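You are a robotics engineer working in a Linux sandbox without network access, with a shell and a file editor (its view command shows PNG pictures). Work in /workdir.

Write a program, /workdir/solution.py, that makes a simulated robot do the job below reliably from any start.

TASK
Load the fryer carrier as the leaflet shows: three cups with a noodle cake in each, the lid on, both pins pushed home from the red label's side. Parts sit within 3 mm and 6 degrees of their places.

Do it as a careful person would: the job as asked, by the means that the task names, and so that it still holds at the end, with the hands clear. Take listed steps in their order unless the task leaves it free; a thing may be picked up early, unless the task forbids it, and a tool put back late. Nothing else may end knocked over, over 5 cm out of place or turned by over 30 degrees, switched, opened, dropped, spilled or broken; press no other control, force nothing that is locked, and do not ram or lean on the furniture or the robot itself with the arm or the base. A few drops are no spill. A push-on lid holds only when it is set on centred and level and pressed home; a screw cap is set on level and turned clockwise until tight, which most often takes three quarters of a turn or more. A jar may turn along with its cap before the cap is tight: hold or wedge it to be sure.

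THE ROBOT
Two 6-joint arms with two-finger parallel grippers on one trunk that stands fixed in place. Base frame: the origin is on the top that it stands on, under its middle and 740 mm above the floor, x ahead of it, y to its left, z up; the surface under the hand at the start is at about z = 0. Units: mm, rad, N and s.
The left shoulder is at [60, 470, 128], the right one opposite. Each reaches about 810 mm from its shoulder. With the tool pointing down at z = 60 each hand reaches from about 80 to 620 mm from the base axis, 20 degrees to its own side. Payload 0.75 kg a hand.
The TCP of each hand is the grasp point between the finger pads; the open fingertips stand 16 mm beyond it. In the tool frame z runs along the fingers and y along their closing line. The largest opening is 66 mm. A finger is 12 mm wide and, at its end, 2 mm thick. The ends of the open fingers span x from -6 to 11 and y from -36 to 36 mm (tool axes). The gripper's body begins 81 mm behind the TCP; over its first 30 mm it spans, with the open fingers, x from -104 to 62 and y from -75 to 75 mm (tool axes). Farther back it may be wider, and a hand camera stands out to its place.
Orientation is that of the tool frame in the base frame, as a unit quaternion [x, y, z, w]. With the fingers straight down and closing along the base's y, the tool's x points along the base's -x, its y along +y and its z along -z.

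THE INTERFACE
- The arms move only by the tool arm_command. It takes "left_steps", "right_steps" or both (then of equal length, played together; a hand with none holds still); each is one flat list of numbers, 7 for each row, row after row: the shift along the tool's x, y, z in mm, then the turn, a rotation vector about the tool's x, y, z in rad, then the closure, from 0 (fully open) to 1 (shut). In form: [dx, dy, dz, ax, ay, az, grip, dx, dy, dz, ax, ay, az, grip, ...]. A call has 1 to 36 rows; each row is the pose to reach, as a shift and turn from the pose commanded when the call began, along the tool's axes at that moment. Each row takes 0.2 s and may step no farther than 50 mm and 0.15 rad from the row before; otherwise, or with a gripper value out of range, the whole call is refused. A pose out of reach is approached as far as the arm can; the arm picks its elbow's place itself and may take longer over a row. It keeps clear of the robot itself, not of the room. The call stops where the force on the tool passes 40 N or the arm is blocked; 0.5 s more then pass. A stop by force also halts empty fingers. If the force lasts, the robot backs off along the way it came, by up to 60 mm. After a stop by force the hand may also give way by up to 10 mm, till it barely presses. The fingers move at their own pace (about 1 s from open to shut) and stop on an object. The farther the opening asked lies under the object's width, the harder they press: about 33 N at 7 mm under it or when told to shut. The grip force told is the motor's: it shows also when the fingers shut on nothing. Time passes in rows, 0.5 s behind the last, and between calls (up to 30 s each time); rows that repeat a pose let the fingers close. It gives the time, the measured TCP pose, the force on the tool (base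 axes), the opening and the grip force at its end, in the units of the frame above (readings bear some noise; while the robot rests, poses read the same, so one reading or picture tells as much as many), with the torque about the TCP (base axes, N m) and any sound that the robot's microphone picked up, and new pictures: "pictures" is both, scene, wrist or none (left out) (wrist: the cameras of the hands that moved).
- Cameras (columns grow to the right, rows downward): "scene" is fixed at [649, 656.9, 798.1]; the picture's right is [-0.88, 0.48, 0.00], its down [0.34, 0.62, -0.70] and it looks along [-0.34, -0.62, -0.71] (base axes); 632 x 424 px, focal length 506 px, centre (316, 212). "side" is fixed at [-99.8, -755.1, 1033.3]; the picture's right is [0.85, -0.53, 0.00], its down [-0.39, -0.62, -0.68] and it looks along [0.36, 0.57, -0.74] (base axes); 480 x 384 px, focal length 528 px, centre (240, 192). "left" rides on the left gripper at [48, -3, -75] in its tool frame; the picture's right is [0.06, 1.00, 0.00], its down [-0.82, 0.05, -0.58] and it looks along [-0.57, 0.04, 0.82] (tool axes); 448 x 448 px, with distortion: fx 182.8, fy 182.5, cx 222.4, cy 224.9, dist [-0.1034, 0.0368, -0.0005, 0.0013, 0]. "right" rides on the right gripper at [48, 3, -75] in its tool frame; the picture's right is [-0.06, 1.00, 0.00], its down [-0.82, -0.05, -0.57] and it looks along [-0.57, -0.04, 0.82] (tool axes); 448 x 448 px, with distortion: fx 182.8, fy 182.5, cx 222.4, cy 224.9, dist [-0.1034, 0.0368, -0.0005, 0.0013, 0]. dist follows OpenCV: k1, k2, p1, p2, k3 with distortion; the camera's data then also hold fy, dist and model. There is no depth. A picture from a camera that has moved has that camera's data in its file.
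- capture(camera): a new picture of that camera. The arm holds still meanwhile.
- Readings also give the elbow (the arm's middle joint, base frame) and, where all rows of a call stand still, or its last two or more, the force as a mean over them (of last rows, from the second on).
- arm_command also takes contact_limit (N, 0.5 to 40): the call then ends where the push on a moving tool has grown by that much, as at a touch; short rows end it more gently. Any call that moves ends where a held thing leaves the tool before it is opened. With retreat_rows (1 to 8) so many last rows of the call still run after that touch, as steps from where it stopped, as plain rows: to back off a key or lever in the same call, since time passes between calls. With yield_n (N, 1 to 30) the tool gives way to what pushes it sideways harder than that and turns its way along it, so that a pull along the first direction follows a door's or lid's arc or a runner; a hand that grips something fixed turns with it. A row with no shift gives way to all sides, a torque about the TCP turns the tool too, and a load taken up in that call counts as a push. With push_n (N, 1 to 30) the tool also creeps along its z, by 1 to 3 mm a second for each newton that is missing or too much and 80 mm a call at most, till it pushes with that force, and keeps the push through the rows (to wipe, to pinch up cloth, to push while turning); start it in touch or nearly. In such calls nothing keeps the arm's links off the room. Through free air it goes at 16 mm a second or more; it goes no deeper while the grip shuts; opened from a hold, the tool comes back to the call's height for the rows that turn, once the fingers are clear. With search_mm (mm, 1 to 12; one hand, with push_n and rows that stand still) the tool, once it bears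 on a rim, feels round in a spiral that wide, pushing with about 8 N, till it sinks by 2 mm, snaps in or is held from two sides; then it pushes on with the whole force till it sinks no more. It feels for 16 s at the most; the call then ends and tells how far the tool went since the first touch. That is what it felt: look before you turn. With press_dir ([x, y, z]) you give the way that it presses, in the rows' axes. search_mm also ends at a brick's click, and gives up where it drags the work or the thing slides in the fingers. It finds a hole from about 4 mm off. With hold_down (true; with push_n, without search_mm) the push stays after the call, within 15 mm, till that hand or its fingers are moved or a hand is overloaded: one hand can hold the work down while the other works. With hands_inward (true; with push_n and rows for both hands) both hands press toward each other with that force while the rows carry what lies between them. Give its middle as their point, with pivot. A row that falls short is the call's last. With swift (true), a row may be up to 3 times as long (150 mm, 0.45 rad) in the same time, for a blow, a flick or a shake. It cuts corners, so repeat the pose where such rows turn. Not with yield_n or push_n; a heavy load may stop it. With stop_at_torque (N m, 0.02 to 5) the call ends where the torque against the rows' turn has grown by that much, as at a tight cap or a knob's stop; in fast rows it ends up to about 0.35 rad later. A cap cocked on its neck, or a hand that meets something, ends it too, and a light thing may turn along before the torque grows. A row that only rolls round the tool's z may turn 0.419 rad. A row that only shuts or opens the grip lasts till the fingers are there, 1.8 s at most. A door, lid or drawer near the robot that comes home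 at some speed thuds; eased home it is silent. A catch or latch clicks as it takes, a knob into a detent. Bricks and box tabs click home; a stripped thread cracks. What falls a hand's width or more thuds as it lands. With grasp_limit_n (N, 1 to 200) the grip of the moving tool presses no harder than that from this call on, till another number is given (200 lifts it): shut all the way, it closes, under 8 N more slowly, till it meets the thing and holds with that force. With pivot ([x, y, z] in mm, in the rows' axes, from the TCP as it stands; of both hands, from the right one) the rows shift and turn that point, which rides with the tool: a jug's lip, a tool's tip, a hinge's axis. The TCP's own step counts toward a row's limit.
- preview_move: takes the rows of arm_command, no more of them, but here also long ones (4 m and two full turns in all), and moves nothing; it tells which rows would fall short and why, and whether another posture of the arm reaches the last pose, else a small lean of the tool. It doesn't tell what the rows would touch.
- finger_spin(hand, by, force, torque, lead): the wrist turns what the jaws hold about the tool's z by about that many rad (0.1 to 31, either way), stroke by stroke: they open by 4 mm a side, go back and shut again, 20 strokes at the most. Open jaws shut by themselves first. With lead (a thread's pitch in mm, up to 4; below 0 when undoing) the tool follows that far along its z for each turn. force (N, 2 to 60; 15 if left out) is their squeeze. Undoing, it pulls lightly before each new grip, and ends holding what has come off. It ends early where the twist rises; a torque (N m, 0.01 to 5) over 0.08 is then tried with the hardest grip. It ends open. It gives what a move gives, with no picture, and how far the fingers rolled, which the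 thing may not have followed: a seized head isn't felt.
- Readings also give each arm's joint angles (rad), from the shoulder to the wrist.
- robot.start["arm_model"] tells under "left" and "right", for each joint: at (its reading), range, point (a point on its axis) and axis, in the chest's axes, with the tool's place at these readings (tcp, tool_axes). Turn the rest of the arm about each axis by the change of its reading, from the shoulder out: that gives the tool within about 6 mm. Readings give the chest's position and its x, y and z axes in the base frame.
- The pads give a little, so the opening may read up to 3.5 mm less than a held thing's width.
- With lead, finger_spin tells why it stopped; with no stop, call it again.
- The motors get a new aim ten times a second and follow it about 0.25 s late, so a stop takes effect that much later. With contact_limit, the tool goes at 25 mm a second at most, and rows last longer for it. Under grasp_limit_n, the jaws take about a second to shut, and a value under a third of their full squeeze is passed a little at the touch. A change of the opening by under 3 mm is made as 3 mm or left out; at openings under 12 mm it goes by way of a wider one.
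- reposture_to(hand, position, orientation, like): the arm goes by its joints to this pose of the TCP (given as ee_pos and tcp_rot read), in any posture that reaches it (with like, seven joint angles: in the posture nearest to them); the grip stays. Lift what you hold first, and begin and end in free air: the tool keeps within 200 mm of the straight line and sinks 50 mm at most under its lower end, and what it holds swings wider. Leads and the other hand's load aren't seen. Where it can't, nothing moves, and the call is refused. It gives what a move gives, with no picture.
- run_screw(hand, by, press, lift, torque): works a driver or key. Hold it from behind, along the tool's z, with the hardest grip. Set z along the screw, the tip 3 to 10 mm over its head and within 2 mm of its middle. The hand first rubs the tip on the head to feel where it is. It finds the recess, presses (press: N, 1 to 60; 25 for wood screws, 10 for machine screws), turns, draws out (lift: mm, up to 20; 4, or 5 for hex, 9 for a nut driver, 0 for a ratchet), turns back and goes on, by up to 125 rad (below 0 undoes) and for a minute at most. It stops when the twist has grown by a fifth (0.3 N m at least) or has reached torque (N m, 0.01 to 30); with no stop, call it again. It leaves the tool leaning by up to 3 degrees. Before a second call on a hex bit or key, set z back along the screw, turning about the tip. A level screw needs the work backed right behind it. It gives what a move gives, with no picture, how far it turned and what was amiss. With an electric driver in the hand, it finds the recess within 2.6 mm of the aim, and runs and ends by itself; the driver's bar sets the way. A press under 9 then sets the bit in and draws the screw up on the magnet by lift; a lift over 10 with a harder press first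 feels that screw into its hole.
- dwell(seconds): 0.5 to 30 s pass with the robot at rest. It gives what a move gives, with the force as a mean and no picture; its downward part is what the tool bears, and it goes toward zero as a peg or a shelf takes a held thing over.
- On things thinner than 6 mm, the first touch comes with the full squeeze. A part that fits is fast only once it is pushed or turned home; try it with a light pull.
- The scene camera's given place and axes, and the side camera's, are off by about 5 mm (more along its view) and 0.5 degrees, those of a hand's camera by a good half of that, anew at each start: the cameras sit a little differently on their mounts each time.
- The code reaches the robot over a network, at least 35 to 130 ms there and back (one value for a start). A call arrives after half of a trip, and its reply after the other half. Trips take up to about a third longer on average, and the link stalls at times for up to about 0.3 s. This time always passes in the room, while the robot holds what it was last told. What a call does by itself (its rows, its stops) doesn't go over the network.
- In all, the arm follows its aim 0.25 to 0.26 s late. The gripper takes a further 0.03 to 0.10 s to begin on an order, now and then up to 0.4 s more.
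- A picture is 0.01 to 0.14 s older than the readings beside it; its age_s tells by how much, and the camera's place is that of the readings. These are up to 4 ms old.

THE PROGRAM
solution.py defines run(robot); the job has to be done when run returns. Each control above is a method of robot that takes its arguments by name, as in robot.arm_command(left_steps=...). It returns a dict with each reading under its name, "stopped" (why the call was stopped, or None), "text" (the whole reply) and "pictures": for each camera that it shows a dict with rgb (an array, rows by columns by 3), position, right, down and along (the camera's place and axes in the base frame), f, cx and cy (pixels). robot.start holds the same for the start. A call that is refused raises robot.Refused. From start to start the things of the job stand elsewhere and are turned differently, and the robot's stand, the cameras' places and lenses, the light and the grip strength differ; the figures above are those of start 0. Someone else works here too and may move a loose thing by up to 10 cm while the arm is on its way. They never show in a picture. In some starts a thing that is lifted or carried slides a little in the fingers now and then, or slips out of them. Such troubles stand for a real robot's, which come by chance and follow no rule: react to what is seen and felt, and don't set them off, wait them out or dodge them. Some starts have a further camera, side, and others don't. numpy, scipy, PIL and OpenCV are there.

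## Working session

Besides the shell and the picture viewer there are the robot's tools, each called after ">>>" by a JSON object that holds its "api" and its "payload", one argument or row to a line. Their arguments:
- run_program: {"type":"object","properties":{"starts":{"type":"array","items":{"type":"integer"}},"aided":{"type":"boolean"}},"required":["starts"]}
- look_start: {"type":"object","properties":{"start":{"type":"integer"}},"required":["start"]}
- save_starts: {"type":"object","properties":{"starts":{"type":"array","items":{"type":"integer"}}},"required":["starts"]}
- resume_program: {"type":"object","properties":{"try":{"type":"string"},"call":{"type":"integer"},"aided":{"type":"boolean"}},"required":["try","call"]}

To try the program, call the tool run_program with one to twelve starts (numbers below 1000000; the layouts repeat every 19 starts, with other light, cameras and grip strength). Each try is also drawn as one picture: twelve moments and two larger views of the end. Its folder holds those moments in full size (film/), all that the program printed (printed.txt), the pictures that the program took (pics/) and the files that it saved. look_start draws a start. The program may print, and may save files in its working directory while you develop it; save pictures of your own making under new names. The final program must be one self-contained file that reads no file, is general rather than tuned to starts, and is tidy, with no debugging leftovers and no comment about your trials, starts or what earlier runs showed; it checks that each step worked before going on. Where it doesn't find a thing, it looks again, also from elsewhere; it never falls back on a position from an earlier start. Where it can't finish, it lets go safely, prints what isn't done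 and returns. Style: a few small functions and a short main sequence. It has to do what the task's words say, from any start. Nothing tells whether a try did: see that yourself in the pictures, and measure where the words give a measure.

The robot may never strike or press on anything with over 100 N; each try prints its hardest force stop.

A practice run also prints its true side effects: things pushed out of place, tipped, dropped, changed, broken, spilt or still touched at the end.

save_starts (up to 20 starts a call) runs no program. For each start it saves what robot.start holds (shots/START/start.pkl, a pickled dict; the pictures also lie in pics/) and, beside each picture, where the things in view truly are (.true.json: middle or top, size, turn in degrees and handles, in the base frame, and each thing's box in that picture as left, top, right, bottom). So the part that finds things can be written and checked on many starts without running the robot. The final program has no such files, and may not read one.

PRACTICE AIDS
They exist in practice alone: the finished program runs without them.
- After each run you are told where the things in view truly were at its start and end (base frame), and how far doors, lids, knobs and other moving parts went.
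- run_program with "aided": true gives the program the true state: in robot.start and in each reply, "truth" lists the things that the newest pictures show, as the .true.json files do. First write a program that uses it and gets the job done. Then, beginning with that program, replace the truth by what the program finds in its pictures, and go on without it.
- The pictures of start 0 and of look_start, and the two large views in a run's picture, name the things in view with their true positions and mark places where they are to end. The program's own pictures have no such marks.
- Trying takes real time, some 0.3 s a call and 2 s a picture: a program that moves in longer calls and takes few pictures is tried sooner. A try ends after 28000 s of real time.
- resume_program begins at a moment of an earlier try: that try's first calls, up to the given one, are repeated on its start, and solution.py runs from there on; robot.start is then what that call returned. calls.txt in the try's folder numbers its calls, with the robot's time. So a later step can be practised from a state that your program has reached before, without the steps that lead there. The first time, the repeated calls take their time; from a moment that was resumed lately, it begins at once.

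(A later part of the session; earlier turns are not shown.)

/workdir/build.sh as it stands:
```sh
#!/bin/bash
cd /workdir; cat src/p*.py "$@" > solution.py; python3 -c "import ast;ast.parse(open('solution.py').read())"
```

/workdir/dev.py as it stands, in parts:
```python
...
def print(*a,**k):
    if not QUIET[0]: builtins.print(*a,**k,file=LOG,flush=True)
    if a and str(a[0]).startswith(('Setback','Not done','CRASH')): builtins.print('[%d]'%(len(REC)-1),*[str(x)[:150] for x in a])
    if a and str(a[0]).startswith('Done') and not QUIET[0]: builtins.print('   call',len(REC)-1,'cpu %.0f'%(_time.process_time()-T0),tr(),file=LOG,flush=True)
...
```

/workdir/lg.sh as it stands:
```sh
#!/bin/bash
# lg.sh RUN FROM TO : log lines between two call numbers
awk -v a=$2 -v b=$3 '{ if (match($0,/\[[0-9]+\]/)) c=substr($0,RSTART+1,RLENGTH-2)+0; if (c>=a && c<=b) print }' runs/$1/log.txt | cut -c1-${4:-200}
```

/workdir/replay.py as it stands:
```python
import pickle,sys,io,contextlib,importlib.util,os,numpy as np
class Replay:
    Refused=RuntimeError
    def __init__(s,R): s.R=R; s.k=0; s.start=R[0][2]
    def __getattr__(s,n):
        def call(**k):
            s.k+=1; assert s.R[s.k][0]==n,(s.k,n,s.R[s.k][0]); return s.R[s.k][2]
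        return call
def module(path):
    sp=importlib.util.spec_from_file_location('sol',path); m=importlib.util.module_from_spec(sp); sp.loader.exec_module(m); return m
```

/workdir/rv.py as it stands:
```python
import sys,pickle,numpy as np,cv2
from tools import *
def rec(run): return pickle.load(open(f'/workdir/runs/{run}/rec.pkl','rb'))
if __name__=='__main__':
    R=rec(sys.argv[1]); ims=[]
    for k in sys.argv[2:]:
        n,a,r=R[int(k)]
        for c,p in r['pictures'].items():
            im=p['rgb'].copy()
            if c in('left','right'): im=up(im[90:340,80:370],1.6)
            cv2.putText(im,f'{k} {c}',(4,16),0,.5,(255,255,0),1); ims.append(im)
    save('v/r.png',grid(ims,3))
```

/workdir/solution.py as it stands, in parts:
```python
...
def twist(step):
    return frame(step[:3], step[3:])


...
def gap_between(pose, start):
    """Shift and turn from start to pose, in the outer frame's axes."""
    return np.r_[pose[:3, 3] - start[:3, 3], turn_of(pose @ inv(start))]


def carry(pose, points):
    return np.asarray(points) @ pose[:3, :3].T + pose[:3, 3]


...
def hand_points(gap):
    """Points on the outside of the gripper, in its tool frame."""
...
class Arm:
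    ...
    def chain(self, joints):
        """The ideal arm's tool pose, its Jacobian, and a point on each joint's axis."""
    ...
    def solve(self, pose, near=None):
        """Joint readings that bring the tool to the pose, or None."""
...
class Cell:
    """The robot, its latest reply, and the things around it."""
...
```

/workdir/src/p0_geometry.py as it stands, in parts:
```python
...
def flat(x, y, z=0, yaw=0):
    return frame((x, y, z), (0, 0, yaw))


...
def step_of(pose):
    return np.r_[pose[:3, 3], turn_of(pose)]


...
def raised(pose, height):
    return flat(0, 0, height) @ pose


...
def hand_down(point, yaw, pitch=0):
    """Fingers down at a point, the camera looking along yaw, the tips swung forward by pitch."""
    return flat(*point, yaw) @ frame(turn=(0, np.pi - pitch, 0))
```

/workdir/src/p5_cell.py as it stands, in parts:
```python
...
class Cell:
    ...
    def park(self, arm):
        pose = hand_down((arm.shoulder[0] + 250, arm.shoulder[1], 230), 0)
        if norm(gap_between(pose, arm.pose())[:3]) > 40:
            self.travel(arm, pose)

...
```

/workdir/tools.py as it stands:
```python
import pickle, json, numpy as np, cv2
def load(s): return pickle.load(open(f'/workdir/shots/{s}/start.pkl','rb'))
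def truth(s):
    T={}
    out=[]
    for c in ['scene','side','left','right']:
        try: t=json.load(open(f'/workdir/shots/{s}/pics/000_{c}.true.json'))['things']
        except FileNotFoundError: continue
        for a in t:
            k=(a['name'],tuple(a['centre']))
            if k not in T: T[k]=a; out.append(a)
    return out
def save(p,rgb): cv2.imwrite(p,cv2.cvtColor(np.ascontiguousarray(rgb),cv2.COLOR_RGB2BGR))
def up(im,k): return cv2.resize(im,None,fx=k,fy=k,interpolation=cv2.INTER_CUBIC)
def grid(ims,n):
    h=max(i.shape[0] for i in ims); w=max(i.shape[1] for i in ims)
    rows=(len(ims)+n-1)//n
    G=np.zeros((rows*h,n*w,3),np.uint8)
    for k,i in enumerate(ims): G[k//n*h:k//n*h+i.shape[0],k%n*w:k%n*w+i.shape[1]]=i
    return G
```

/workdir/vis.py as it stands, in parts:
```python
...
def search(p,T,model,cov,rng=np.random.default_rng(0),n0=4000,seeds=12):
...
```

View /workdir/v/r.png

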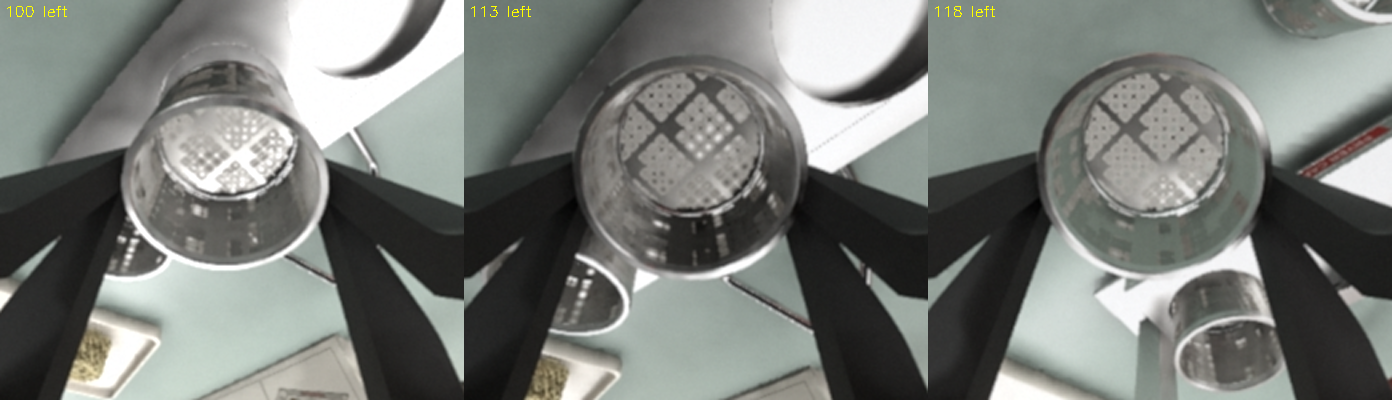

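```bash
cd /workdir && ./lg.sh 011_start27 85 104 170 | grep -v "settle True"; echo ...; ./lg.sh 011_start27 170 330 170 | grep -v "settle True" | grep -v "obse carrier"
```

```text
  lower [86] True 2 [-1.2 -0.8 -1. ] [-0.1 -0.2 -0.2] [-0.3, -3.9, 5.9]
  fingers [87] left 0 54.7 10.0
  fit 25 [89] meas cup 0.74 len 620 moved [ 0.7 -1.   0.9] [-0.9 -0.6  0. ] at [186.  247.7  40.2]
  fit 26 [92] meas cup 0.72 len 619 moved [-0.4  0.6  0.6] [0.2 0.3 0. ] at [353.8  20.  126.7]
  fit 27 [92] obse carrier 0.71 len 1180 moved [-0.6 -0.5  0.4] [-0.1  0.2  0.2] at [354.1  18.2   0.4]
  fit 28 [94] meas cup 0.72 len 614 moved [ 0.  -0.2 -0.1] [-0.1  0.1 -0. ] at [357.1  16.9  42. ]
  fit 29 [94] obse carrier 0.73 len 1014 moved [-0.2 -0.3  1.1] [-0.1  0.   0.1] at [354.5  18.3   1.1]
  lower [101] True 2 [ 1.2 -1.   0.8] [-0.2 -0.2 -0.2] [-1.2, 2.6, 6.1]
  fit 30 [102] meas cup 0.77 len 453 moved [ 0.8 -0.8  4.9] [-6.1 -5.9 -0. ] at [356.9  16.5  12.3]
Setback: the cup doesn't go in
...
  lower [170] True 2 [-0.1 -0.8  1. ] [-0.3 -0.2 -0.2] [4.6, -2.6, 8.9]
  fit 49 [171] meas cup 0.76 len 293 moved [0.1 0.3 0.4] [ 0.5 -0.4  0. ] at [356.3  84.4   8. ]
  fit 51 [174] meas cup 0.68 len 464 moved [-0.1 -1.1  0.5] [-0.6 -0.4 -0. ] at [356.   84.2   8.1]
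Done: cup 3
   call 174 cpu 19 rier(424,11,43|-92,0) cup(348,-54,31|158,0) cup(350,13,31|107,0) cup(352,81,31|56,0)
PICK [174] cake right cost 2.1 [ 342.7 -217.    41.1] pitch 0.05 [0.7 0.2 1.9 0.  1.  0.3]
  fit 52 [179] obse cake 0.00 len 0 moved [0. 0. 0.] [-0.  0. -0.] at [ 341. -218.    4.]
  fit 53 [179] obse cake 0.00 len 0 moved [0. 0. 0.] [-0.  0. -0.] at [ 341. -218.    4.]
Setback: the cake is not where it was
PICK [181] cake right cost 2.1 [ 342.7 -217.    41.1] pitch 0.05 [0.7 0.2 1.9 0.  1.  0.3]
  fit 54 [184] obse cake 0.78 len 73 moved [ 15.1   5.7 -27.9] [ 0.1 -0.2 -0.1] at [ 356.1 -212.3  -23.9]
  fit 55 [186] obse cake 0.78 len 124 moved [  7.5   4.  -12.8] [-0.7 -0.   0. ] at [ 353.1 -213.1   -8.8]
  lower [191] True 2 [ 0.   0.2 -1.4] [-0.  0. -0.] [2.0, -0.1, 5.2]
  fingers [192] right 0 41.8 1.5
  fit 56 [194] meas cake 0.77 len 188 moved [ 7.1  4.2 -8.4] [ 1.3 -2.3  0.1] at [ 354.8 -211.2   39.4]
  fit 57 [197] meas cake 0.76 len 189 moved [ 1.5  4.8 -8.7] [ 0.5 -0.1  0. ] at [355.8 -45.  125.2]
  fit 59 [199] meas cake 0.76 len 190 moved [ 1.4  4.6 -8.4] [ 0.6 -0.2  0. ] at [356.5 -44.9  61.8]
  lower [205] True 2 [-0.8 -1.2 -2.2] [-0.3  0.2  0.2] [2.9, 4.9, 4.6]
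Done: cake 1
   call 211 cpu 24 rier(424,11,43|-92,0) cup(347,-54,31|160,0) cake(347,-52,30|-51,0) cup(350,13,31|107,0) cup(352,81,31|56,0)
PICK [211] cake right cost 2.9 [ 468.2 -240.    41.1] pitch 0.45 [0.5 0.3 1.9 0.  0.5 0. ]
  fit 62 [215] obse cake 0.78 len 95 moved [ 12.8   7.1 -15. ] [-0.1 -0.1  0. ] at [ 482.8 -231.9  -11. ]
  fit 63 [217] obse cake 0.77 len 145 moved [ 8.1  4.8 -6.7] [0.3 0.1 0. ] at [ 482.4 -231.6   -2.7]
  lower [221] True 2 [ 0.4  0.2 -0.5] [-0.2  0.2 -0.2] [2.3, 1.6, 4.3]
  fingers [222] right 0 42.2 1.9
  fit 64 [224] meas cake 0.77 len 203 moved [ 8.2  4.7 -4.1] [ 2.2 -4.3  0. ] at [ 483.3 -231.7   40.2]
  fit 65 [227] meas cake 0.76 len 202 moved [ 5.6  5.  -6.4] [ 1.9 -1.8  0. ] at [360.7  21.8 121.9]
  fit 67 [229] meas cake 0.76 len 202 moved [ 5.2  4.5 -6.3] [ 1.4 -1.5 -0. ] at [360.5  21.9  61.2]
  lower [235] True 2 [0.2 0.2 0.6] [ 0.2 -0.1  0. ] [1.6, 3.5, 4.1]
Done: cake 2
   call 238 cpu 28 rier(424,11,43|-92,0) cup(347,-54,31|160,0) cake(347,-52,30|-51,0) cup(349,14,31|109,0) cup(352,81,31|56,0) cake(347,14,30|-6,0)
PICK [238] cake right cost 3.7 [ 389.7 -303.9   40.6] pitch 0.62 [ 0.4 -0.   2.4  0.5  0.2 -0.5]
  fit 70 [242] obse cake 0.77 len 109 moved [ 14.1   5.4 -15.9] [-0.2 -0.7 -0.1] at [ 407.1 -296.6  -11.9]
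  fit 71 [244] obse cake 0.06 len 306 moved [-7.1 -3.4  9.9] [-0.2  0.  -0. ] at [ 390.5 -304.6   13.9]
  fit 72 [244] obse cake 0.18 len 285 moved [-30.7  16.5  43. ] [-2.4  1.6 -7.2] at [ 366.9 -284.7   47. ]
Setback: the cake is not where it was
PICK [246] cake right cost 3.6 [ 445.7 -225.9   40.6] pitch 0.62 [ 0.6  0.2  2.1 -0.1  0.3  0.2]
  fit 73 [249] obse cake 0.77 len 109 moved [ 13.9   8.1 -15.8] [-0.2 -0.5  0. ] at [ 462.9 -215.9  -11.8]
  fit 74 [251] obse cake 0.77 len 156 moved [ 7.7  4.3 -7.1] [-0.1 -0.4  0. ] at [ 461.1 -216.8   -3.1]
  lower [254] True 2 [-0.2 -0.4 -0.9] [-0.2 -0.1 -0.3] [3.4, 1.4, 5.8]
  fingers [255] right 0 39.1 3.8
  fit 75 [257] meas cake 0.74 len 199 moved [11.3  6.  -4.7] [ 4.2 -7.4 -0. ] at [ 466.  -213.8   40.9]
  fit 76 [260] meas cake 0.74 len 197 moved [ 6.4  9.6 -7.5] [ 4.7 -3.2 -0. ] at [361.3  94.7 123. ]
  fit 78 [262] meas cake 0.74 len 197 moved [ 5.1  7.6 -6.8] [ 4.2 -2.6 -0.1] at [362.4  94.2  63.4]
  lower [270] True 3 [0.9 0.9 0.3] [ 0.4 -0.3 -0.2] [-5.5, -9.2, 1.2]
  fingers [271] right 66.0 46.2 0.0
   [272] ['stopped in row 3 (right hand): the held thing left the tool; the commanded pose is now the measured one']
Setback: the cake doesn't sit in its place
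Not done: cake 3, lid, pin 1, pin 2
```

```bash
cd /workdir && python3 rv.py 011_start27 179 186 257 262 274 276; python3 - <<'E'
from rv import *
R=rec('011_start27')
for k in range(266,280): 
    n,a,r=R[k]; print(k,n,r.get('right_ee_pos'),r.get('right_finger_gap'),r.get('right_finger_force'),r.get('right_force'),a.get('right_steps',[0])[-1],a.get('grasp_limit_n'),[(t['name'][-4:],t['centre'],t['tilt']) for t in r.get('truth',[]) if 'cake' in t['name'][-4:] and t['centre'][1]>40] if r.get('pictures') else '')
E
```

```text
266 arm_command [357.5, 68.3, 90.2] 39.4 3.4 [-10.3, -20.2, -4.0] 1.0 None 
267 arm_command [357.7, 69.4, 90.6] 39.4 4.3 [-5.8, -10.6, -0.8] 1.0 None 
268 arm_command [357.5, 70.3, 77.7] 39.4 3.7 [2.5, 5.1, 6.0] 1.0 None 
269 arm_command [359.6, 70.6, 69.7] 40.8 4.3 [3.7, 4.7, 6.9] 1.0 None 
270 arm_command [359.1, 70.6, 68.8] 41.1 5.0 [-5.5, -9.2, 1.2] 1.0 None 
271 arm_command [358.5, 69.6, 67.2] 46.2 0.0 [-6.9, -13.2, 0.6] 0.0 200 
272 arm_command [358.3, 69.8, 66.0] 40.5 2.9 [1.1, 1.5, -0.1] 0.3606060606060606 200 
273 arm_command [358.0, 68.9, 137.1] 40.5 3.0 [-1.8, -2.5, -8.2] 0.3606060606060606 None 
274 capture None None None None 0 None [('cake', [353.0, 82.0, 133.0], 25)]
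275 arm_command [356.5, 66.4, 208.5] 40.5 2.2 [-1.3, -2.8, -6.7] 0.3606060606060606 None 
276 capture None None None None 0 None [('cake', [352.0, 80.0, 205.0], 21)]
277 arm_command [304.2, -472.3, 231.0] 40.5 3.4 [9.7, -0.6, 3.0] 0.3606060606060606 None 
278 arm_command [304.2, -472.3, 231.0] 40.5 2.7 [9.1, 0.7, 4.2] 0 None 
279 capture None None None None 0 None []
```

View /workdir/v/r.png

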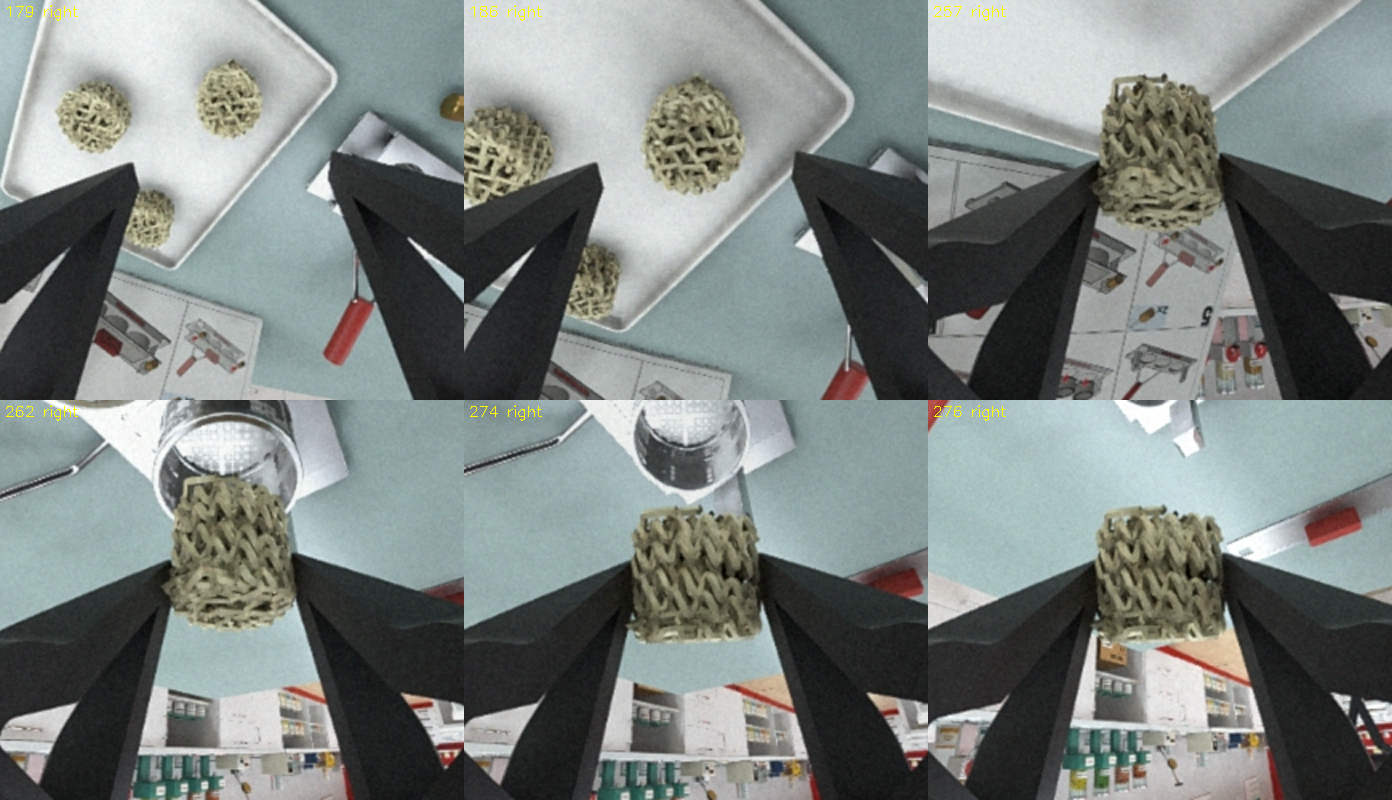

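```bash
cd /workdir && ./lg.sh 011_start22 280 345 170 ; echo ....; ./lg.sh 011_start25 268 310 170 | grep -v "obse carrier"
```

```text
  lower [282] True 2 [ 1.  -0.7 -1.4] [ 0.  -0.1  0.3] [1.9, 2.3, 4.1]
  settle True 0 [ 1.  -0.7 -1.4] [ 0.  -0.1  0.3]
  fingers [283] right 0 17.4 33.0
  fit 84 [285] meas pin 0.75 len 214 moved [0.1 0.2 1.3] [ 1.3 -0.6  0.2] at [237.5 -95.7  50.3]
  fit 85 [289] obse carrier 0.68 len 734 moved [-1.  -1.3 -1.5] [-0.   0.2 -0.3] at [351.8 -40.9  -1.5]
  fingers [290] left 0 0.0 16.9
  settle True 1 [ 0.5 -0.1 -1.2] [0.  0.1 0. ]
  lower [297] False 5 [-0.7 -0.7  3.5] [-0.5  0.  -0.1] [-2.6, 2.1, 10.6]
  fit 86 [300] meas pin 0.71 len 213 moved [ 0.1  0.  -0.2] [ 0.  -0.3 -0.1] at [ 279.5 -149.1  151.9]
  fit 87 [300] obse carrier 0.69 len 412 moved [-1.7  0.9  0.3] [ 0.1 -0.1  0.5] at [351.4 -39.2   0.3]
  fit 88 [303] meas pin 0.72 len 214 moved [-0.2  0.1  0.3] [-0.   0.1 -0. ] at [ 282.1 -147.1   63.6]
  fit 89 [303] obse carrier 0.72 len 348 moved [ 0.7  0.2 -0.1] [0.1 0.  0.1] at [352.2 -39.2  -0.1]
  settle True 1 [ 1.2  0.  -0.4] [ 0.  -0.2 -0.2]
  fit 90 [306] meas pin 0.72 len 212 moved [-0.2  0.1  0.5] [0.1 0.1 0.1] at [ 292.3 -149.2   63.5]
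  fit 91 [306] obse carrier 0.72 len 412 moved [-0.   0.2 -0.3] [-0.   0.1  0.1] at [351.8 -39.   -0.3]
  fit 92 [308] meas pin 0.70 len 213 moved [ 0.  -0.  -0.2] [-0.1 -0.3 -0. ] at [ 292.6 -148.5   65.8]
  fit 93 [308] obse carrier 0.72 len 411 moved [ 0.2 -0.2 -0.1] [-0.   0.1  0.1] at [352.1 -39.3  -0.1]
  fit 94 [310] meas pin 0.71 len 204 moved [ 0.  -0.  -0.1] [-0.2 -0.7 -0. ] at [ 297.3 -148.8   66.3]
  fit 95 [310] obse carrier 0.71 len 365 moved [ 3.1 -0.5  0.2] [-0.  0.  1.] at [355.1 -39.7   0.2]
Setback: the pin doesn't go in
  fit 96 [322] meas pin 0.73 len 216 moved [ 0.1  0.1 -0.2] [-0.2  0.1 -0.3] at [ 248.1 -150.    38.3]
  lower [324] True 2 [-0.9 -0.5  1.2] [0.2 0.  0. ] [0.5, 3.1, 13.8]
PICK [326] pin right cost 22.5 [ 245.4 -154.1   19.4] pitch 0.78 [ 1.2  0.1  2.5 -2.2  0.4  2.6]
  fit 97 [330] obse pin 0.77 len 223 moved [ 0.4 -0.3  1. ] [ 0.1 -0.1 -0.7] at [ 249.5 -150.7   10. ]
  fit 98 [332] obse pin 0.75 len 221 moved [-0.2 -1.   1. ] [ 0.1 -0.2 -0.1] at [ 249.3 -151.5   10. ]
  settle True 1 [ 0.5 -0.1 -0.4] [-0.2  0.4  0.4]
  lower [335] True 2 [-0.2 -1.7 -2.1] [-0.3  0.2 -0.3] [-2.8, -2.0, 7.7]
  settle True 1 [ 0.8  0.  -0.4] [ 0.1 -0.2 -0. ]
  fingers [337] right 0 17.4 33.4
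  fit 99 [339] meas pin 0.74 len 85 moved [-1.3 -1.1  0.5] [-0.3  0.3  0.1] at [ 247.9 -152.    51.3]
  fit 100 [343] obse carrier 0.70 len 747 moved [ 0.3 -1.7  1.6] [-0.5  0.   0. ] at [355.2 -41.4   1.6]
  fingers [344] left 0 0.3 0.0
  settle True 1 [ 0.7 -0.9 -1.6] [0.  0.1 0.1]
....
  fit 81 [268] obse pin 0.73 len 232 moved [-2.2  0.3  1.5] [ 0.1 -0.1 -0.3] at [218.8  37.9  10.5]
  settle True 3 [-0.3  0.2 -1.2] [ 0.  -0.   0.2]
  lower [273] True 2 [-0.5  1.3 -0.3] [0.1 0.  0.3] [-1.0, 1.6, 3.7]
  settle True 0 [-0.5  1.3 -0.3] [0.1 0.  0.3]
  fingers [274] right 0 17.5 33.3
  fit 82 [276] meas pin 0.72 len 101 moved [0.1 0.1 0.3] [-0.1 -1.7  0.1] at [220.3  37.9  47.3]
  fingers [281] left 0 0.0 25.7
  settle True 3 [-0.   0.2 -1.3] [0.1 0.2 0. ]
  lower [287] True 2 [ 0.9 -0.7  0.1] [-0.2  0.1  0.2] [4.5, -0.7, 5.9]
  fit 84 [290] meas pin 0.75 len 104 moved [-0.  0.  0.] [ 0.7 -0.1 -0.2] at [522.1 -37.7 153.9]
  fit 86 [293] meas pin 0.75 len 104 moved [ 0.   0.5 -0.2] [-0.2 -0.   0.3] at [521.5 -32.1  62.6]
  settle True 1 [0.3 0.1 0.1] [ 0.1 -0.2  0. ]
  fit 88 [296] meas pin 0.74 len 96 moved [-0.1 -0.1 -0.1] [-0.4 -0.2 -0.2] at [525.8 -19.6  68.3]
  fit 90 [298] meas pin 0.74 len 94 moved [-0.1 -0.4  0.2] [-0.3 -0.1  0.1] at [525.7 -14.6  69. ]
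  fit 92 [300] meas pin 0.74 len 93 moved [ 0.1 -0.6  0.3] [-1.2 -0.1  0. ] at [526.1  -8.   69.1]
  fit 94 [302] meas pin 0.77 len 86 moved [-0.1 -1.   0.7] [0.9 0.  0.1] at [526.4   0.4  68.6]
Setback: a pin is out of reach
Setback: a pin is out of reach
Setback: a pin is out of reach
Setback: a pin is out of reach
Setback: a pin is out of reach
Setback: a pin is out of reach
Not done: pin 1, pin 2
```

```bash
cd /workdir && grep "PICK" runs/011_start22/log.txt | cut -c1-150| tail -5; python3 - <<'E'
from rv import *
np.set_printoptions(precision=1,suppress=True,linewidth=200)
R=rec('011_start22'); M,C,S=pickle.load(open('runs/011_start22/moves.pkl','rb'))
for k in range(299,312): 
    n,a,r=R[k]; print(k,n,r.get('right_ee_pos'),r.get('right_force'),[(t['name'][-4:],t['centre'],t['yaw'],t['tilt']) for t in r.get('truth',[]) if t['name'][-4:] in(' pin','rier') and t['centre'][2]>40] if r.get('pictures') else '')
for c,s,q0,p0,co,q1,so in M:
    if 299<=c<=311: print(c,s,'play',p0,'want',(co[-1]-q0)*1000,'miss',(q1-co[-1])*1000,'q',q1)
E
```

```text
PICK [242] lid left cost 3.2 [581.4 309.6  27.1] pitch 0.45 [ 0.4  0.7  1.3 -0.5  1.   1.4]
PICK [272] pin right cost 9.0 [236.7 -93.1  20.6] pitch 0.05 [1.1 0.3 1.8 0.  0.9 0.1]
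PICK [326] pin right cost 22.5 [ 245.4 -154.1   19.4] pitch 0.78 [ 1.2  0.1  2.5 -2.2  0.4  2.6]
PICK [400] pin left cost 0.8 [151.2 238.   20.6] pitch 0.05 [ 1.2 -0.1  2.4  0.   0.8 -0.1]
PICK [422] pin left cost 9.0 [161.1   0.2  20.6] pitch 0.05 [ 1.4  0.6  1.5 -0.   1.1  1.4]
299 arm_command [278.1, -149.6, 161.1] [-5.7, -9.9, -3.2] 
300 capture None None [('rier', [426.0, -43.0, 43.0], -93.0, 0), (' pin', [295.0, -150.0, 151.0], -94.0, 1)]
301 arm_command [276.9, -147.3, 85.6] [0.9, 2.3, 4.5] 
302 arm_command [281.8, -147.7, 72.8] [0.9, 2.4, 3.1] 
303 capture None None [('rier', [426.0, -43.0, 43.0], -93.0, 0), (' pin', [298.0, -148.0, 63.0], -93.0, 2)]
304 arm_command [290.5, -149.1, 75.8] [-3.3, -4.3, -5.4] 
305 arm_command [292.2, -149.8, 72.1] [-9.3, -9.1, -1.4] 
306 capture None None [('rier', [426.0, -43.0, 43.0], -93.0, 0), (' pin', [309.0, -150.0, 62.0], -93.0, 2)]
307 arm_command [292.4, -148.9, 74.4] [-11.1, -4.9, -8.2] 
308 capture None None [('rier', [426.0, -43.0, 43.0], -93.0, 0), (' pin', [309.0, -149.0, 64.0], -93.0, 2)]
309 arm_command [297.0, -149.5, 74.9] [-9.0, 0.1, -4.2] 
310 capture None None [('rier', [428.0, -43.0, 43.0], -92.0, 0), (' pin', [313.0, -150.0, 65.0], -93.0, 2)]
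311 arm_command [289.4, -152.9, 73.9] [8.9, 10.4, -1.0] 
299 right play [ 1.  -1.   0.3 -1.   1.   1. ] want [1006.6  464.4 -290.9  -44.2 -196.2 1074.8] miss [  2.4   8.6   4.9 -11.8  -4.8   9.2] q [ 1.   0.1  1.7 -0.   1.4  1.1]
301 right play [-0.1  0.5 -1.   1.   0.4 -1. ] want [  -1.9   67.7  160.    13.6 -235.2  -14.1] miss [ 1.9 11.3 -3.   0.4 -1.8  0.1] q [1.  0.2 1.8 0.  1.1 1.1]
302 right play [-1.   0.3  1.   0.8 -0.5 -1. ] want [-12.9  13.2  12.   -0.7 -32.1 -10.3] miss [ 1.9 12.8 -3.   0.7 -2.9  5.3] q [1.  0.2 1.8 0.  1.1 1.1]
304 right play [-1.   0.2  1.  -0.  -0.2 -1. ] want [-17.9  -1.1 -12.9  -1.1   5.6 -21.6] miss [-1.1  1.1 -0.1 -2.9 -3.6  3.6] q [0.9 0.2 1.8 0.  1.1 1.1]
305 right play [-0.5 -0.8 -1.   0.2  1.  -1. ] want [-11.6   8.4 -13.9   3.1   7.8 -16.5] miss [ 6.6  8.6  3.9 -1.1  2.2  6.5] q [0.9 0.2 1.8 0.  1.1 1.1]
307 right play [-1.   0.5 -1.   1.   0.4 -1. ] want [-10.9  -2.7 -10.6  -1.9  -0.4  -7.9] miss [ 6.9  2.7  1.6 11.9 11.4 -8.1] q [0.9 0.2 1.8 0.  1.1 1. ]
309 right play [-1. -1. -1. -1. -1.  1.] want [-10.1  -1.1  -4.4  -6.1  -7.5   1.8] miss [ 0.1  1.1  2.4  6.1 -1.5 -8.8] q [0.9 0.2 1.8 0.  1.1 1. ]
311 right play [-1.  -1.  -1.  -1.  -0.6  1. ] want [ 36.5 -27.9  41.   -0.3 -12.6  36.7] miss [-17.5   3.9  -2.  -18.7  -8.4   3.3] q [ 0.9  0.2  1.8 -0.   1.1  1.1]
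```

```bash
cd /workdir && cat > fr1.py <<'E'
import sys,glob; from replay import *; from rv import rec
os.chdir('/tmp'); m=module('/workdir/solution.py')
from numpy.linalg import inv
np.set_printoptions(precision=1,suppress=True,linewidth=200)
D={}
for run in sys.argv[1:]:
    R=rec(run)
    class Rb: start=R[0][2]
    cell=m.Cell(Rb)
    for arm in cell.arms:
        s=arm.side; q=np.array(R[0][2][s+'_joint angles'])[m.JOINTS]; C=arm.chain(q)[0]; c=q.copy(); rows=[]
        def ik(P,j):
            for _ in range(20):
                r,J,_=arm.chain(j); st=np.linalg.solve(J,m.gap_between(P,r)); j=j+st*min(1,.3/(abs(st).max()+1e-12))
                if abs(st).max()<1e-6: break
            return j
        for k,(n,a,r) in enumerate(R):
            if n!='arm_command' or s+'_steps' not in a: continue
            if r['stopped'] or 'push_n' in a or 'out of reach' in r['text']: break
            st=np.array(a[s+'_steps']).reshape(-1,7); cs=[c]
            for row in st: cs.append(ik(C@m.twist(row[:6]),cs[-1]))
            C=C@m.twist(st[-1,:6]); c=cs[-1]; q1=np.array(r[s+'_joint angles'])[m.JOINTS]
            rows.append(dict(k=k,q0=q,q1=q1,cs=np.array(cs),lever=abs(arm.chain(q1)[1][2,1])/300,gap=r[s+'_finger_gap'],f=r[s+'_force'])); q=q1
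        D[run,s]=rows
pickle.dump(D,open('/workdir/fr2.pkl','wb'))
for key,rows in D.items():
    out=[]
    for j in range(6):
        X=[];Y=[]
        for r in rows:
            cs=r['cs'][:,j]; dq=r['q1'][j]-r['q0'][j]; d=np.sign(dq)
            if abs(dq)<.004 or d*(cs[-1]-cs[np.argmax(d*cs)])<-.001: continue
            X.append([1,d]+([r['lever']-1.2,d*(r['lever']-1.2)] if j==1 else [])); Y.append((cs[-1]-r['q1'][j])*1000)
        X=np.array(X);Y=np.array(Y); w=np.ones(len(Y))
        for _ in range(5):
            b=np.linalg.lstsq(X*w[:,None],Y*w,rcond=None)[0]; e=Y-X@b; w=1/np.sqrt(1+(e/2)**2)
        out.append('%s~%.1f'%(b,1.48*np.median(abs(e))))
    print(key[0][4:],key[1][0],len(rows),*out)
E
python3 fr1.py $(ls runs | grep -E "^01[01]")
```

```text
start0 l 98 [0.7 0.8]~3.9 [ -0.4  14.7 -14.5   9.6]~3.6 [-2.7  7.2]~4.3 [-7.6  6.1]~8.8 [1.2 3.1]~3.9 [1.2 3.3]~5.7
start0 r 148 [-1.2  1.2]~3.4 [ -6.9  16.8 -17.6  10.5]~2.9 [-0.3  6. ]~4.5 [3.6 0.5]~6.0 [-3.6  2.3]~4.0 [-0.9  3.3]~5.7
start20 l 211 [-1.7  1.1]~2.6 [ -3.8  16.5 -16.2   9.4]~3.7 [0.2 8.2]~4.6 [4.  2.5]~9.0 [-0.7  3.9]~4.5 [-2.5  2.7]~6.3
start20 r 88 [-0.9  0.7]~5.0 [-5.5 15.9 -7.8  8.6]~3.8 [0.9 7.3]~5.7 [5.2 1.3]~8.0 [-2.2  2.5]~4.0 [-2.4  1.9]~5.8
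start21 l 41 [8.4 1.7]~10.0 [ 3.7 16.2 -8.5  7.9]~3.8 [-7.4  7.1]~2.8 [-14.9   6.3]~3.1 [2.9 5. ]~2.0 [20.3  5.8]~19.5
start21 r 14 [-4.8  1.5]~4.6 [ -8.8  15.8 -21.6   8.7]~2.2 [-4.9  8.1]~7.4 [ 9.5 -1. ]~9.9 [-0.8  3.1]~1.5 [-2.3  5.5]~4.9
start22 l 100 [ 4.2 -0.5]~7.2 [  1.   13.6 -11.3  12.2]~3.4 [-4.5  8.3]~4.9 [-12.4   8.1]~12.3 [1.  3.3]~4.8 [4.  4.1]~7.0
start22 r 173 [-0.4  1.3]~5.0 [ -5.6  14.  -17.8  10.1]~3.3 [-3.4  7.7]~4.6 [-1.5  0.2]~7.5 [-0.9  3.2]~4.8 [-0.2  1.2]~5.5
start24 l 105 [1.6 1.6]~3.6 [  2.5  14.8 -12.7   6.3]~3.1 [-4.6  8.4]~4.6 [-3.6  3.7]~9.4 [1.3 4.1]~4.9 [2.6 3.5]~5.7
start24 r 154 [-0.1  2.4]~3.0 [ -7.2  17.9 -15.3   7.7]~3.2 [0.5 6.6]~4.4 [0.9 0.7]~6.8 [-3.   2.2]~4.4 [0.5 2.2]~4.8
start25 l 133 [0.9 1.2]~3.1 [ -0.4  15.  -12.7   8.3]~3.9 [-2.5  8. ]~7.4 [-5.1  0.5]~12.7 [-1.5  2. ]~6.1 [4.1 0.5]~10.9
start25 r 90 [0.4 1. ]~4.3 [ -2.9  17.1 -18.3   6.2]~4.5 [-0.3  6.1]~5.0 [ 4.8 -0.3]~4.4 [-3.4  2.3]~4.3 [-1.3  0.8]~4.3
start26 l 75 [0.2 0.4]~4.2 [ -1.8  16.  -14.9   7.9]~3.6 [-3.2  7.7]~4.2 [3.6 0.8]~4.0 [0.2 2.7]~3.0 [-0.6  3.8]~7.5
start26 r 15 [ 5.5 -4.7]~3.0 [ -1.   17.6 -18.5  -0.7]~1.8 [-5.4  6.3]~3.6 [0.4 0.4]~12.0 [1.2 2.8]~2.9 [-0.5  4.2]~8.9
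start27 l 102 [6.8 0.7]~10.4 [  1.1  13.1 -14.6  11.8]~5.0 [-4.6  7.8]~5.9 [-4.9  1. ]~8.5 [1.6 3.3]~6.7 [7.3 3. ]~9.7
start27 r 109 [0.2 1. ]~1.7 [ -3.3  15.  -20.1   6.3]~4.3 [0.9 5.5]~6.5 [2.6 3.1]~8.3 [-3.1  3.2]~4.8 [-2.3  1.3]~4.1
start30 l 117 [0.9 0.4]~6.3 [  2.4  13.1 -16.6  10.2]~3.4 [-3.3  8.3]~4.9 [-1.   1.7]~9.6 [1.  2.4]~5.5 [0.3 4. ]~7.7
start30 r 134 [-0.3  0.4]~3.3 [ -6.8  15.3 -17.2   8.3]~2.9 [0.7 6.3]~4.0 [7.1 0.2]~8.4 [-2.   2.3]~3.7 [-2.3  1.7]~5.6
```

```bash
cd /workdir && cat > fr3.py <<'E'
import pickle,numpy as np,itertools
np.set_printoptions(precision=2,suppress=True,linewidth=200)
D=pickle.load(open('fr2.pkl','rb'))
def soft(l,F): return np.array([0,15-17*l,0,0,-4,0])/1e3,np.array([2.2,6.5+7.5*l,8,2.5,3.5,3.5])*F/1e3
def ev(ao,au,F,aol=None):
    E=[]
    for key,rows in D.items():
        b=np.zeros(6); l0=rows[0]['lever']
        for r in rows:
            q=r['q0'].copy(); n=len(r['cs'])
            for i,c in enumerate(r['cs']):
                sag,f=soft(l0+(r['lever']-l0)*i/(n-1),F); q=np.clip(q,c-sag-b-f,c-sag-b+f)
            l0=r['lever']; e=r['q1']-q; size=abs(r['cs']-r['cs'][0]).max()
            if .003<size<.07: E.append(e)
            p=(c-sag-b-r['q1'])/f; dq=r['q1']-r['q0']; d=np.sign(dq); pq=(c-sag-b-q)/f
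            b=b+au*(p-np.clip(p,-1,1))*f
            slid=(abs(dq)>.0025)&(d*pq>0.0)&(abs(p)<1)
            b=b+(ao if size<.07 or aol is None else aol)*slid*(p-d)*f
    E=np.array(E)*1e3; return np.sqrt(np.mean(np.minimum(E**2,100),0)),len(E)
for ao,au,F in [(0,1,1),(.3,1,1),(.6,1,1),(1,1,1),(.6,.7,1),(.8,.8,1),(.6,1,.8),(.6,1,1.2),(.6,1,.6),(.6,1,1.5)]: print(ao,au,F,*ev(ao,au,F))
print(ev(.8,1,1,.3),ev(.5,1,1,1))
E
python3 fr3.py
```

```text
0 1 1 [2.22 3.58 4.49 3.94 4.6  4.53] 741
0.3 1 1 [2.17 3.17 4.12 3.9  4.5  4.46] 741
0.6 1 1 [2.15 3.04 4.11 3.92 4.53 4.48] 741
1 1 1 [2.2  3.07 4.29 4.   4.77 4.65] 741
0.6 0.7 1 [2.25 3.04 3.95 3.96 4.37 4.41] 741
0.8 0.8 1 [2.21 3.03 4.07 3.94 4.54 4.48] 741
0.6 1 0.8 [2.23 4.53 4.25 3.93 4.51 4.49] 741
0.6 1 1.2 [2.13 3.11 4.26 3.98 4.66 4.62] 741
0.6 1 0.6 [2.37 5.26 4.79 3.97 4.54 4.58] 741
0.6 1 1.5 [2.18 3.93 4.59 4.1  4.83 4.75] 741
(array([2.19, 3.06, 4.15, 3.96, 4.62, 4.6 ]), 741) (array([2.16, 3.11, 4.18, 3.92, 4.57, 4.46]), 741)
```

```bash
cd /workdir && cat > map.py <<'E'
def run(robot):
    import pickle
    cell=Cell(robot); out=[]
    for arm in cell.arms: cell.park(arm)
    def test(arm,poses,tag):
        here=arm.chain(arm.joints)[0]
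        for p in poses:
            j=arm.solve(p)
            if j is None: continue
            top=arm.solve(raised(p,170-p[2,3]),j)
            if top is None: continue
            course=[arm.joints+(top-arm.joints)*s for s in np.linspace(0,1,9)[1:]]+[j]
            rows=[];last=np.zeros(6)
            for q in course:
                st=step_of(inv(here)@arm.chain(q)[0]); a=norm(st[3:])
                if a>1e-6:
                    alt=st[3:]*(1-2*np.pi/a)
                    if norm(alt-last[3:])<norm(st[3:]-last[3:]): st[3:]=alt
                rows+=[*map(float,st),0.0]; last=st
            try: t=robot.preview_move(**{arm.side+'_steps':rows})['text']
            except robot.Refused as e: t='REFUSED '+str(e)
            out.append((arm.side,tag,p,j,t))
    L=cell.arms[0]
    for r,h,pitch,z in itertools.product((110,135,160,185,210),(0,.8,1.57,2.3,2.9),(.05,.3,.6),(25,45)):
        test(L,[flat(*L.shoulder[:2],0,-1.0)@hand_down((r,0,z),h,pitch)],('base',r,h,pitch,z))
    for r,a,h in itertools.product((80,100,120,145),(0.3,1.2),(-2.2,-1.2,0,1)):
        test(L,[hand_down((r*np.cos(a),r*np.sin(a),45),h,.05)],('pole',r,a,h))
    pickle.dump((out,robot.start),open('map.pkl','wb')); print(out[0][-1]); print(out[140][-1])
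E
./build.sh map.py
```

```text
(no output)
```

>>> {"api": "run_program", "payload": {
  "starts": [21],
  "aided": true
}}

```text
start 21: the program ran to its end; ended at 16 s after 157 calls; force stops 0; side effects: none; picture: runs/012_start21/film.png
truly, at the start (base frame, mm): fryer carrier middle [285.0, 138.0, 43.0], turned 95.0 degrees; perforated steel cup middle [50.0, 333.0, 23.0], turned -113.0 degrees; small noodle cake middle [130.0, -205.0, 22.0], turned -84.0 degrees; perforated steel cup middle [229.0, 444.0, 23.0], turned 106.0 degrees; small noodle cake middle [202.0, -273.0, 22.0], turned -44.0 degrees; perforated steel cup middle [322.0, 449.0, 23.0], turned 180.0 degrees; small noodle cake middle [260.0, -192.0, 22.0], turned -4.0 degrees; carrier lid middle [512.0, 251.0, 16.0], turned -69.0 degrees; brass locking pin middle [472.0, -3.0, 9.0], turned 4.0 degrees; brass locking pin middle [236.0, -47.0, 9.0], turned -55.0 degrees; leaflet middle [625.0, -125.0, 133.0], turned -89.0 degrees; white cake dish middle [199.0, -236.0, 8.0], turned -84.0 degrees
truly, at the end (base frame, mm): fryer carrier middle [285.0, 138.0, 43.0], turned 95.0 degrees; perforated steel cup middle [50.0, 333.0, 23.0], turned -113.0 degrees; small noodle cake middle [130.0, -205.0, 22.0], turned -84.0 degrees; perforated steel cup middle [229.0, 444.0, 23.0], turned 106.0 degrees; small noodle cake middle [202.0, -273.0, 22.0], turned -44.0 degrees; perforated steel cup middle [322.0, 449.0, 23.0], turned 180.0 degrees; small noodle cake middle [260.0, -192.0, 22.0], turned -4.0 degrees; carrier lid middle [512.0, 251.0, 16.0], turned -69.0 degrees; brass locking pin middle [472.0, -3.0, 9.0], turned 4.0 degrees; brass locking pin middle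 [236.0, -47.0, 9.0], turned -55.0 degrees; white cake dish middle [199.0, -236.0, 8.0], turned -84.0 degrees
left hand would fall short: row 9 (row 9: the arm would meet the robot's body; short by 77.0 mm and 0.0 rad; no clear posture reaches the last pose from here)
every row is in reach
```

```bash
cd /workdir && python3 - <<'E'
import pickle,re,numpy as np,collections
out,st=pickle.load(open('runs/012_start21/map.pkl','rb'))
G=collections.defaultdict(list)
for s,tag,p,j,t in out:
    m=re.search(r'row 9: ([^;]*); short by ([\d.]+)',t)
    v='ok' if 'every row' in t else (m.group(2)+('' if 'body' in m.group(1) else '?') if m else 'mid')
    if 'another' in t: v+='*'
    G[(tag[0],)+((tag[3],tag[4],tag[2]) if tag[0]=='base' else (tag[2],tag[3]))].append('%d:%s'%(tag[1],v))
for k in sorted(G): print(k,*G[k])
print(set(re.sub(r'[\d.]+','N',o[-1]) for o in out))
print(st['arm_model']['left']['range'])
E
```

```text
('base', 0.05, 25, 0) 110:77.0 135:17.0 160:ok 185:ok 210:ok
('base', 0.05, 25, 0.8) 110:78.0 135:77.0 160:41.0 185:ok 210:ok
('base', 0.05, 25, 1.57) 110:84.0 135:78.0 160:47.0 185:ok 210:ok
('base', 0.05, 25, 2.3) 110:83.0 135:68.0 160:15.0 185:ok 210:ok
('base', 0.05, 25, 2.9) 110:74.0 135:6.0 160:ok 185:ok 210:ok
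('base', 0.05, 45, 0) 110:57.0 135:ok 160:ok 185:ok 210:ok
('base', 0.05, 45, 0.8) 110:57.0 135:57.0 160:20.0 185:ok 210:ok
('base', 0.05, 45, 1.57) 110:64.0 135:58.0 160:26.0 185:ok 210:ok
('base', 0.05, 45, 2.3) 110:62.0 135:47.0 160:ok 185:ok 210:ok
('base', 0.05, 45, 2.9) 110:51.0 135:ok 160:ok 185:ok 210:ok
('base', 0.3, 25, 0) 110:78.0 135:35.0 160:11.0 185:6.0 210:ok
('base', 0.3, 25, 0.8) 110:100.0 135:78.0 160:50.0 185:ok 210:ok
('base', 0.3, 25, 1.57) 110:86.0 135:80.0 160:44.0 185:ok 210:ok
('base', 0.3, 25, 2.3) 110:84.0 135:74.0 160:ok 185:ok 210:ok
('base', 0.3, 45, 0) 110:58.0 135:14.0 160:ok 185:ok 210:ok
('base', 0.3, 45, 0.8) 110:79.0 135:58.0 160:29.0 185:ok 210:ok
('base', 0.3, 45, 1.57) 110:65.0 135:60.0 160:23.0 185:ok 210:ok
('base', 0.3, 45, 2.3) 110:64.0 135:55.0 160:ok 185:ok 210:ok
('base', 0.6, 25, 0) 210:26.0
('base', 0.6, 25, 0.8) 110:142.0 135:97.0 160:57.0 185:39.0 210:ok
('base', 0.6, 25, 1.57) 110:101.0 135:80.0 160:40.0 185:ok 210:ok
('base', 0.6, 25, 2.3) 110:84.0 135:75.0 160:ok 185:ok 210:ok
('base', 0.6, 45, 0) 185:12.0 210:5.0
('base', 0.6, 45, 0.8) 110:122.0 135:76.0 160:36.0 185:18.0 210:ok
('base', 0.6, 45, 1.57) 110:80.0 135:60.0 160:21.0 185:ok 210:ok
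('base', 0.6, 45, 2.3) 110:64.0 135:55.0 160:ok 185:ok 210:ok
('pole', 0.3, -2.2) 80:ok 100:ok 120:ok 145:ok
('pole', 0.3, -1.2) 80:37.0 100:ok 120:ok 145:ok
('pole', 0.3, 0) 80:ok 100:ok 120:ok 145:ok
('pole', 0.3, 1) 80:9.0 100:ok 120:ok 145:ok
('pole', 1.2, -2.2) 80:mid 100:94.0 120:ok 145:ok
('pole', 1.2, -1.2) 80:4.0 100:ok 120:ok 145:ok
('pole', 1.2, 0) 80:42.0 100:ok 120:ok 145:ok
('pole', 1.2, 1) 80:11.0 100:ok 120:ok 145:ok
{"left hand would fall short: row N (row N: the arm would meet the robot's body; short by N mm and N rad; no clear posture reaches the last pose from here; it does with the tool turned by [-N, N, N] rad about the base axes)", "left hand would fall short: row N (row N: the arm would meet the robot's body; short by N mm and N rad; no clear posture reaches the last pose from here)", "left hand would fall short: row N, N (row N: the arm would meet the robot's body; short by N mm and N rad; no clear posture reaches the last pose from here; it does with the tool turned by [-N, N, N] rad about the base axes)", "left hand would fall short: row N (row N: the arm would meet the robot's body; short by N mm and N rad; no clear posture reaches the last pose from here; it does with the tool turned by [-N, N, -N] rad about the base axes)", "left hand would fall short: row N (row N: the arm would meet the robot's body; short by N mm and N rad; no clear posture reaches the last pose from here; it does with the tool turned by [-N, -N, -N] rad about the base axes)", "left hand would fall short: row N (row N: the arm would meet the robot's body; short by N mm and N rad; no clear posture reaches the last pose from here; it does with the tool turned by [N, N, -N] rad about the base axes)", 'every row is in reach', "left hand would fall short: row N (row N: the arm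 would meet the robot's body; short by N mm and N rad; no clear posture reaches the last pose from here; it does with the tool turned by [-N, -N, N] rad about the base axes)", "left hand would fall short: row N (row N: the arm would meet the robot's body; short by N mm and N rad; no clear posture reaches the last pose from here; it does with the tool turned by [N, N, N] rad about the base axes)"}
[[-3.05433, 3.05433], [-1.81514, 1.22173], [0.0, 0.0], [0.03491, 3.10669], [-3.05433, 3.05433], [-1.8326, 2.19911], [-3.05433, 3.05433]]
```

```bash
cd /workdir && ./build.sh dev.py && python3 - <<'E'
import pickle,re,numpy as np,collections,cv2
from replay import *
os.chdir('/tmp'); m=module('/workdir/solution.py')
out,st=pickle.load(open('/workdir/runs/012_start21/map.pkl','rb'))
class Rb: start=st
cell=m.Cell(Rb); arm=cell.arms[0]
for kind,c in (('base',arm.shoulder[:2]),('pole',np.zeros(2))):
    ok=[];bd=[]
    for s,tag,p,j,t in out:
        if tag[0]!=kind: continue
        mm=re.search(r'row 9: ([^;]*); short by ([\d.]+)',t)
        if 'every row' in t: P=m.carry(p,m.hand_points(66)); ok.append(np.c_[np.linalg.norm(P[:,:2]-c,axis=1),P[:,2]])
        elif mm:
            P=m.carry(m.raised(p,float(mm.group(2))),m.hand_points(66)); bd.append((tag,np.c_[np.linalg.norm(P[:,:2]-c,axis=1),P[:,2]]))
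    A=np.vstack(ok+[b for _,b in bd])
    print(kind,'free envelope',[(z,int(A[(A[:,1]>=z)&(A[:,1]<z+15),0].min())) for z in range(0,200,15)])
    best=[]
    for R in range(30,160,3):
        for H in range(40,130,3):
            for rr in (0,15,30,45):
                d=lambda X: np.min(np.hypot(np.maximum(X[:,0]-R+rr,0),np.maximum(X[:,1]-H+rr,0))-rr+np.minimum(np.maximum(X[:,0]-R+rr,X[:,1]-H+rr),0))
                e=np.array([d(b) for _,b in bd]); o=np.array([min(d(x),0) for x in ok]); best.append((np.sqrt((np.sum(np.minimum(e**2,400))+np.sum(o**2))/len(e)),R,H,rr,e,o))
    b=min(best,key=lambda x:x[0]); print(b[:4],np.round(b[4]),np.round(b[5][b[5]<0]))
E
```

```text
base free envelope [(0, 130), (15, 125), (30, 120), (45, 90), (60, 86), (75, 73), (90, 49), (105, 31), (120, 31), (135, 25), (150, 20), (165, 11), (180, 7), (195, 8)]
(np.float64(7.782342661810994), 102, 97, 0) [  3.   3.   4.   4. -10. -11.  12.  11.  54.  54.  -4.  -4.  -2.  -3.  13.  12.  -5.  -6.  -4.  -4.  -4.  -4.  -1.  -1.   6.   4.   3.  -0.  -0.   1.   1.  13.  13.  -4.  -4.  -4.  -4.  -4.  -4.
   0.  -1.   2.   2.   1.   1.   6. -20.   5.   5.   4.   3.  -1.  -2.   5.   5.   4.   4.   4.   4.  -0.  -7. -13.  -1.  -2.  -3.  -3.] [-11. -11.  -0.  -3. -13.  -3. -16. -12.]Traceback (most recent call last):
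  File "<stdin>", line 16, in <module>
    return umr_minimum(a, axis, None, out, keepdims, initial, where)
ValueError: zero-size array to reduction operation minimum which has no identity
```

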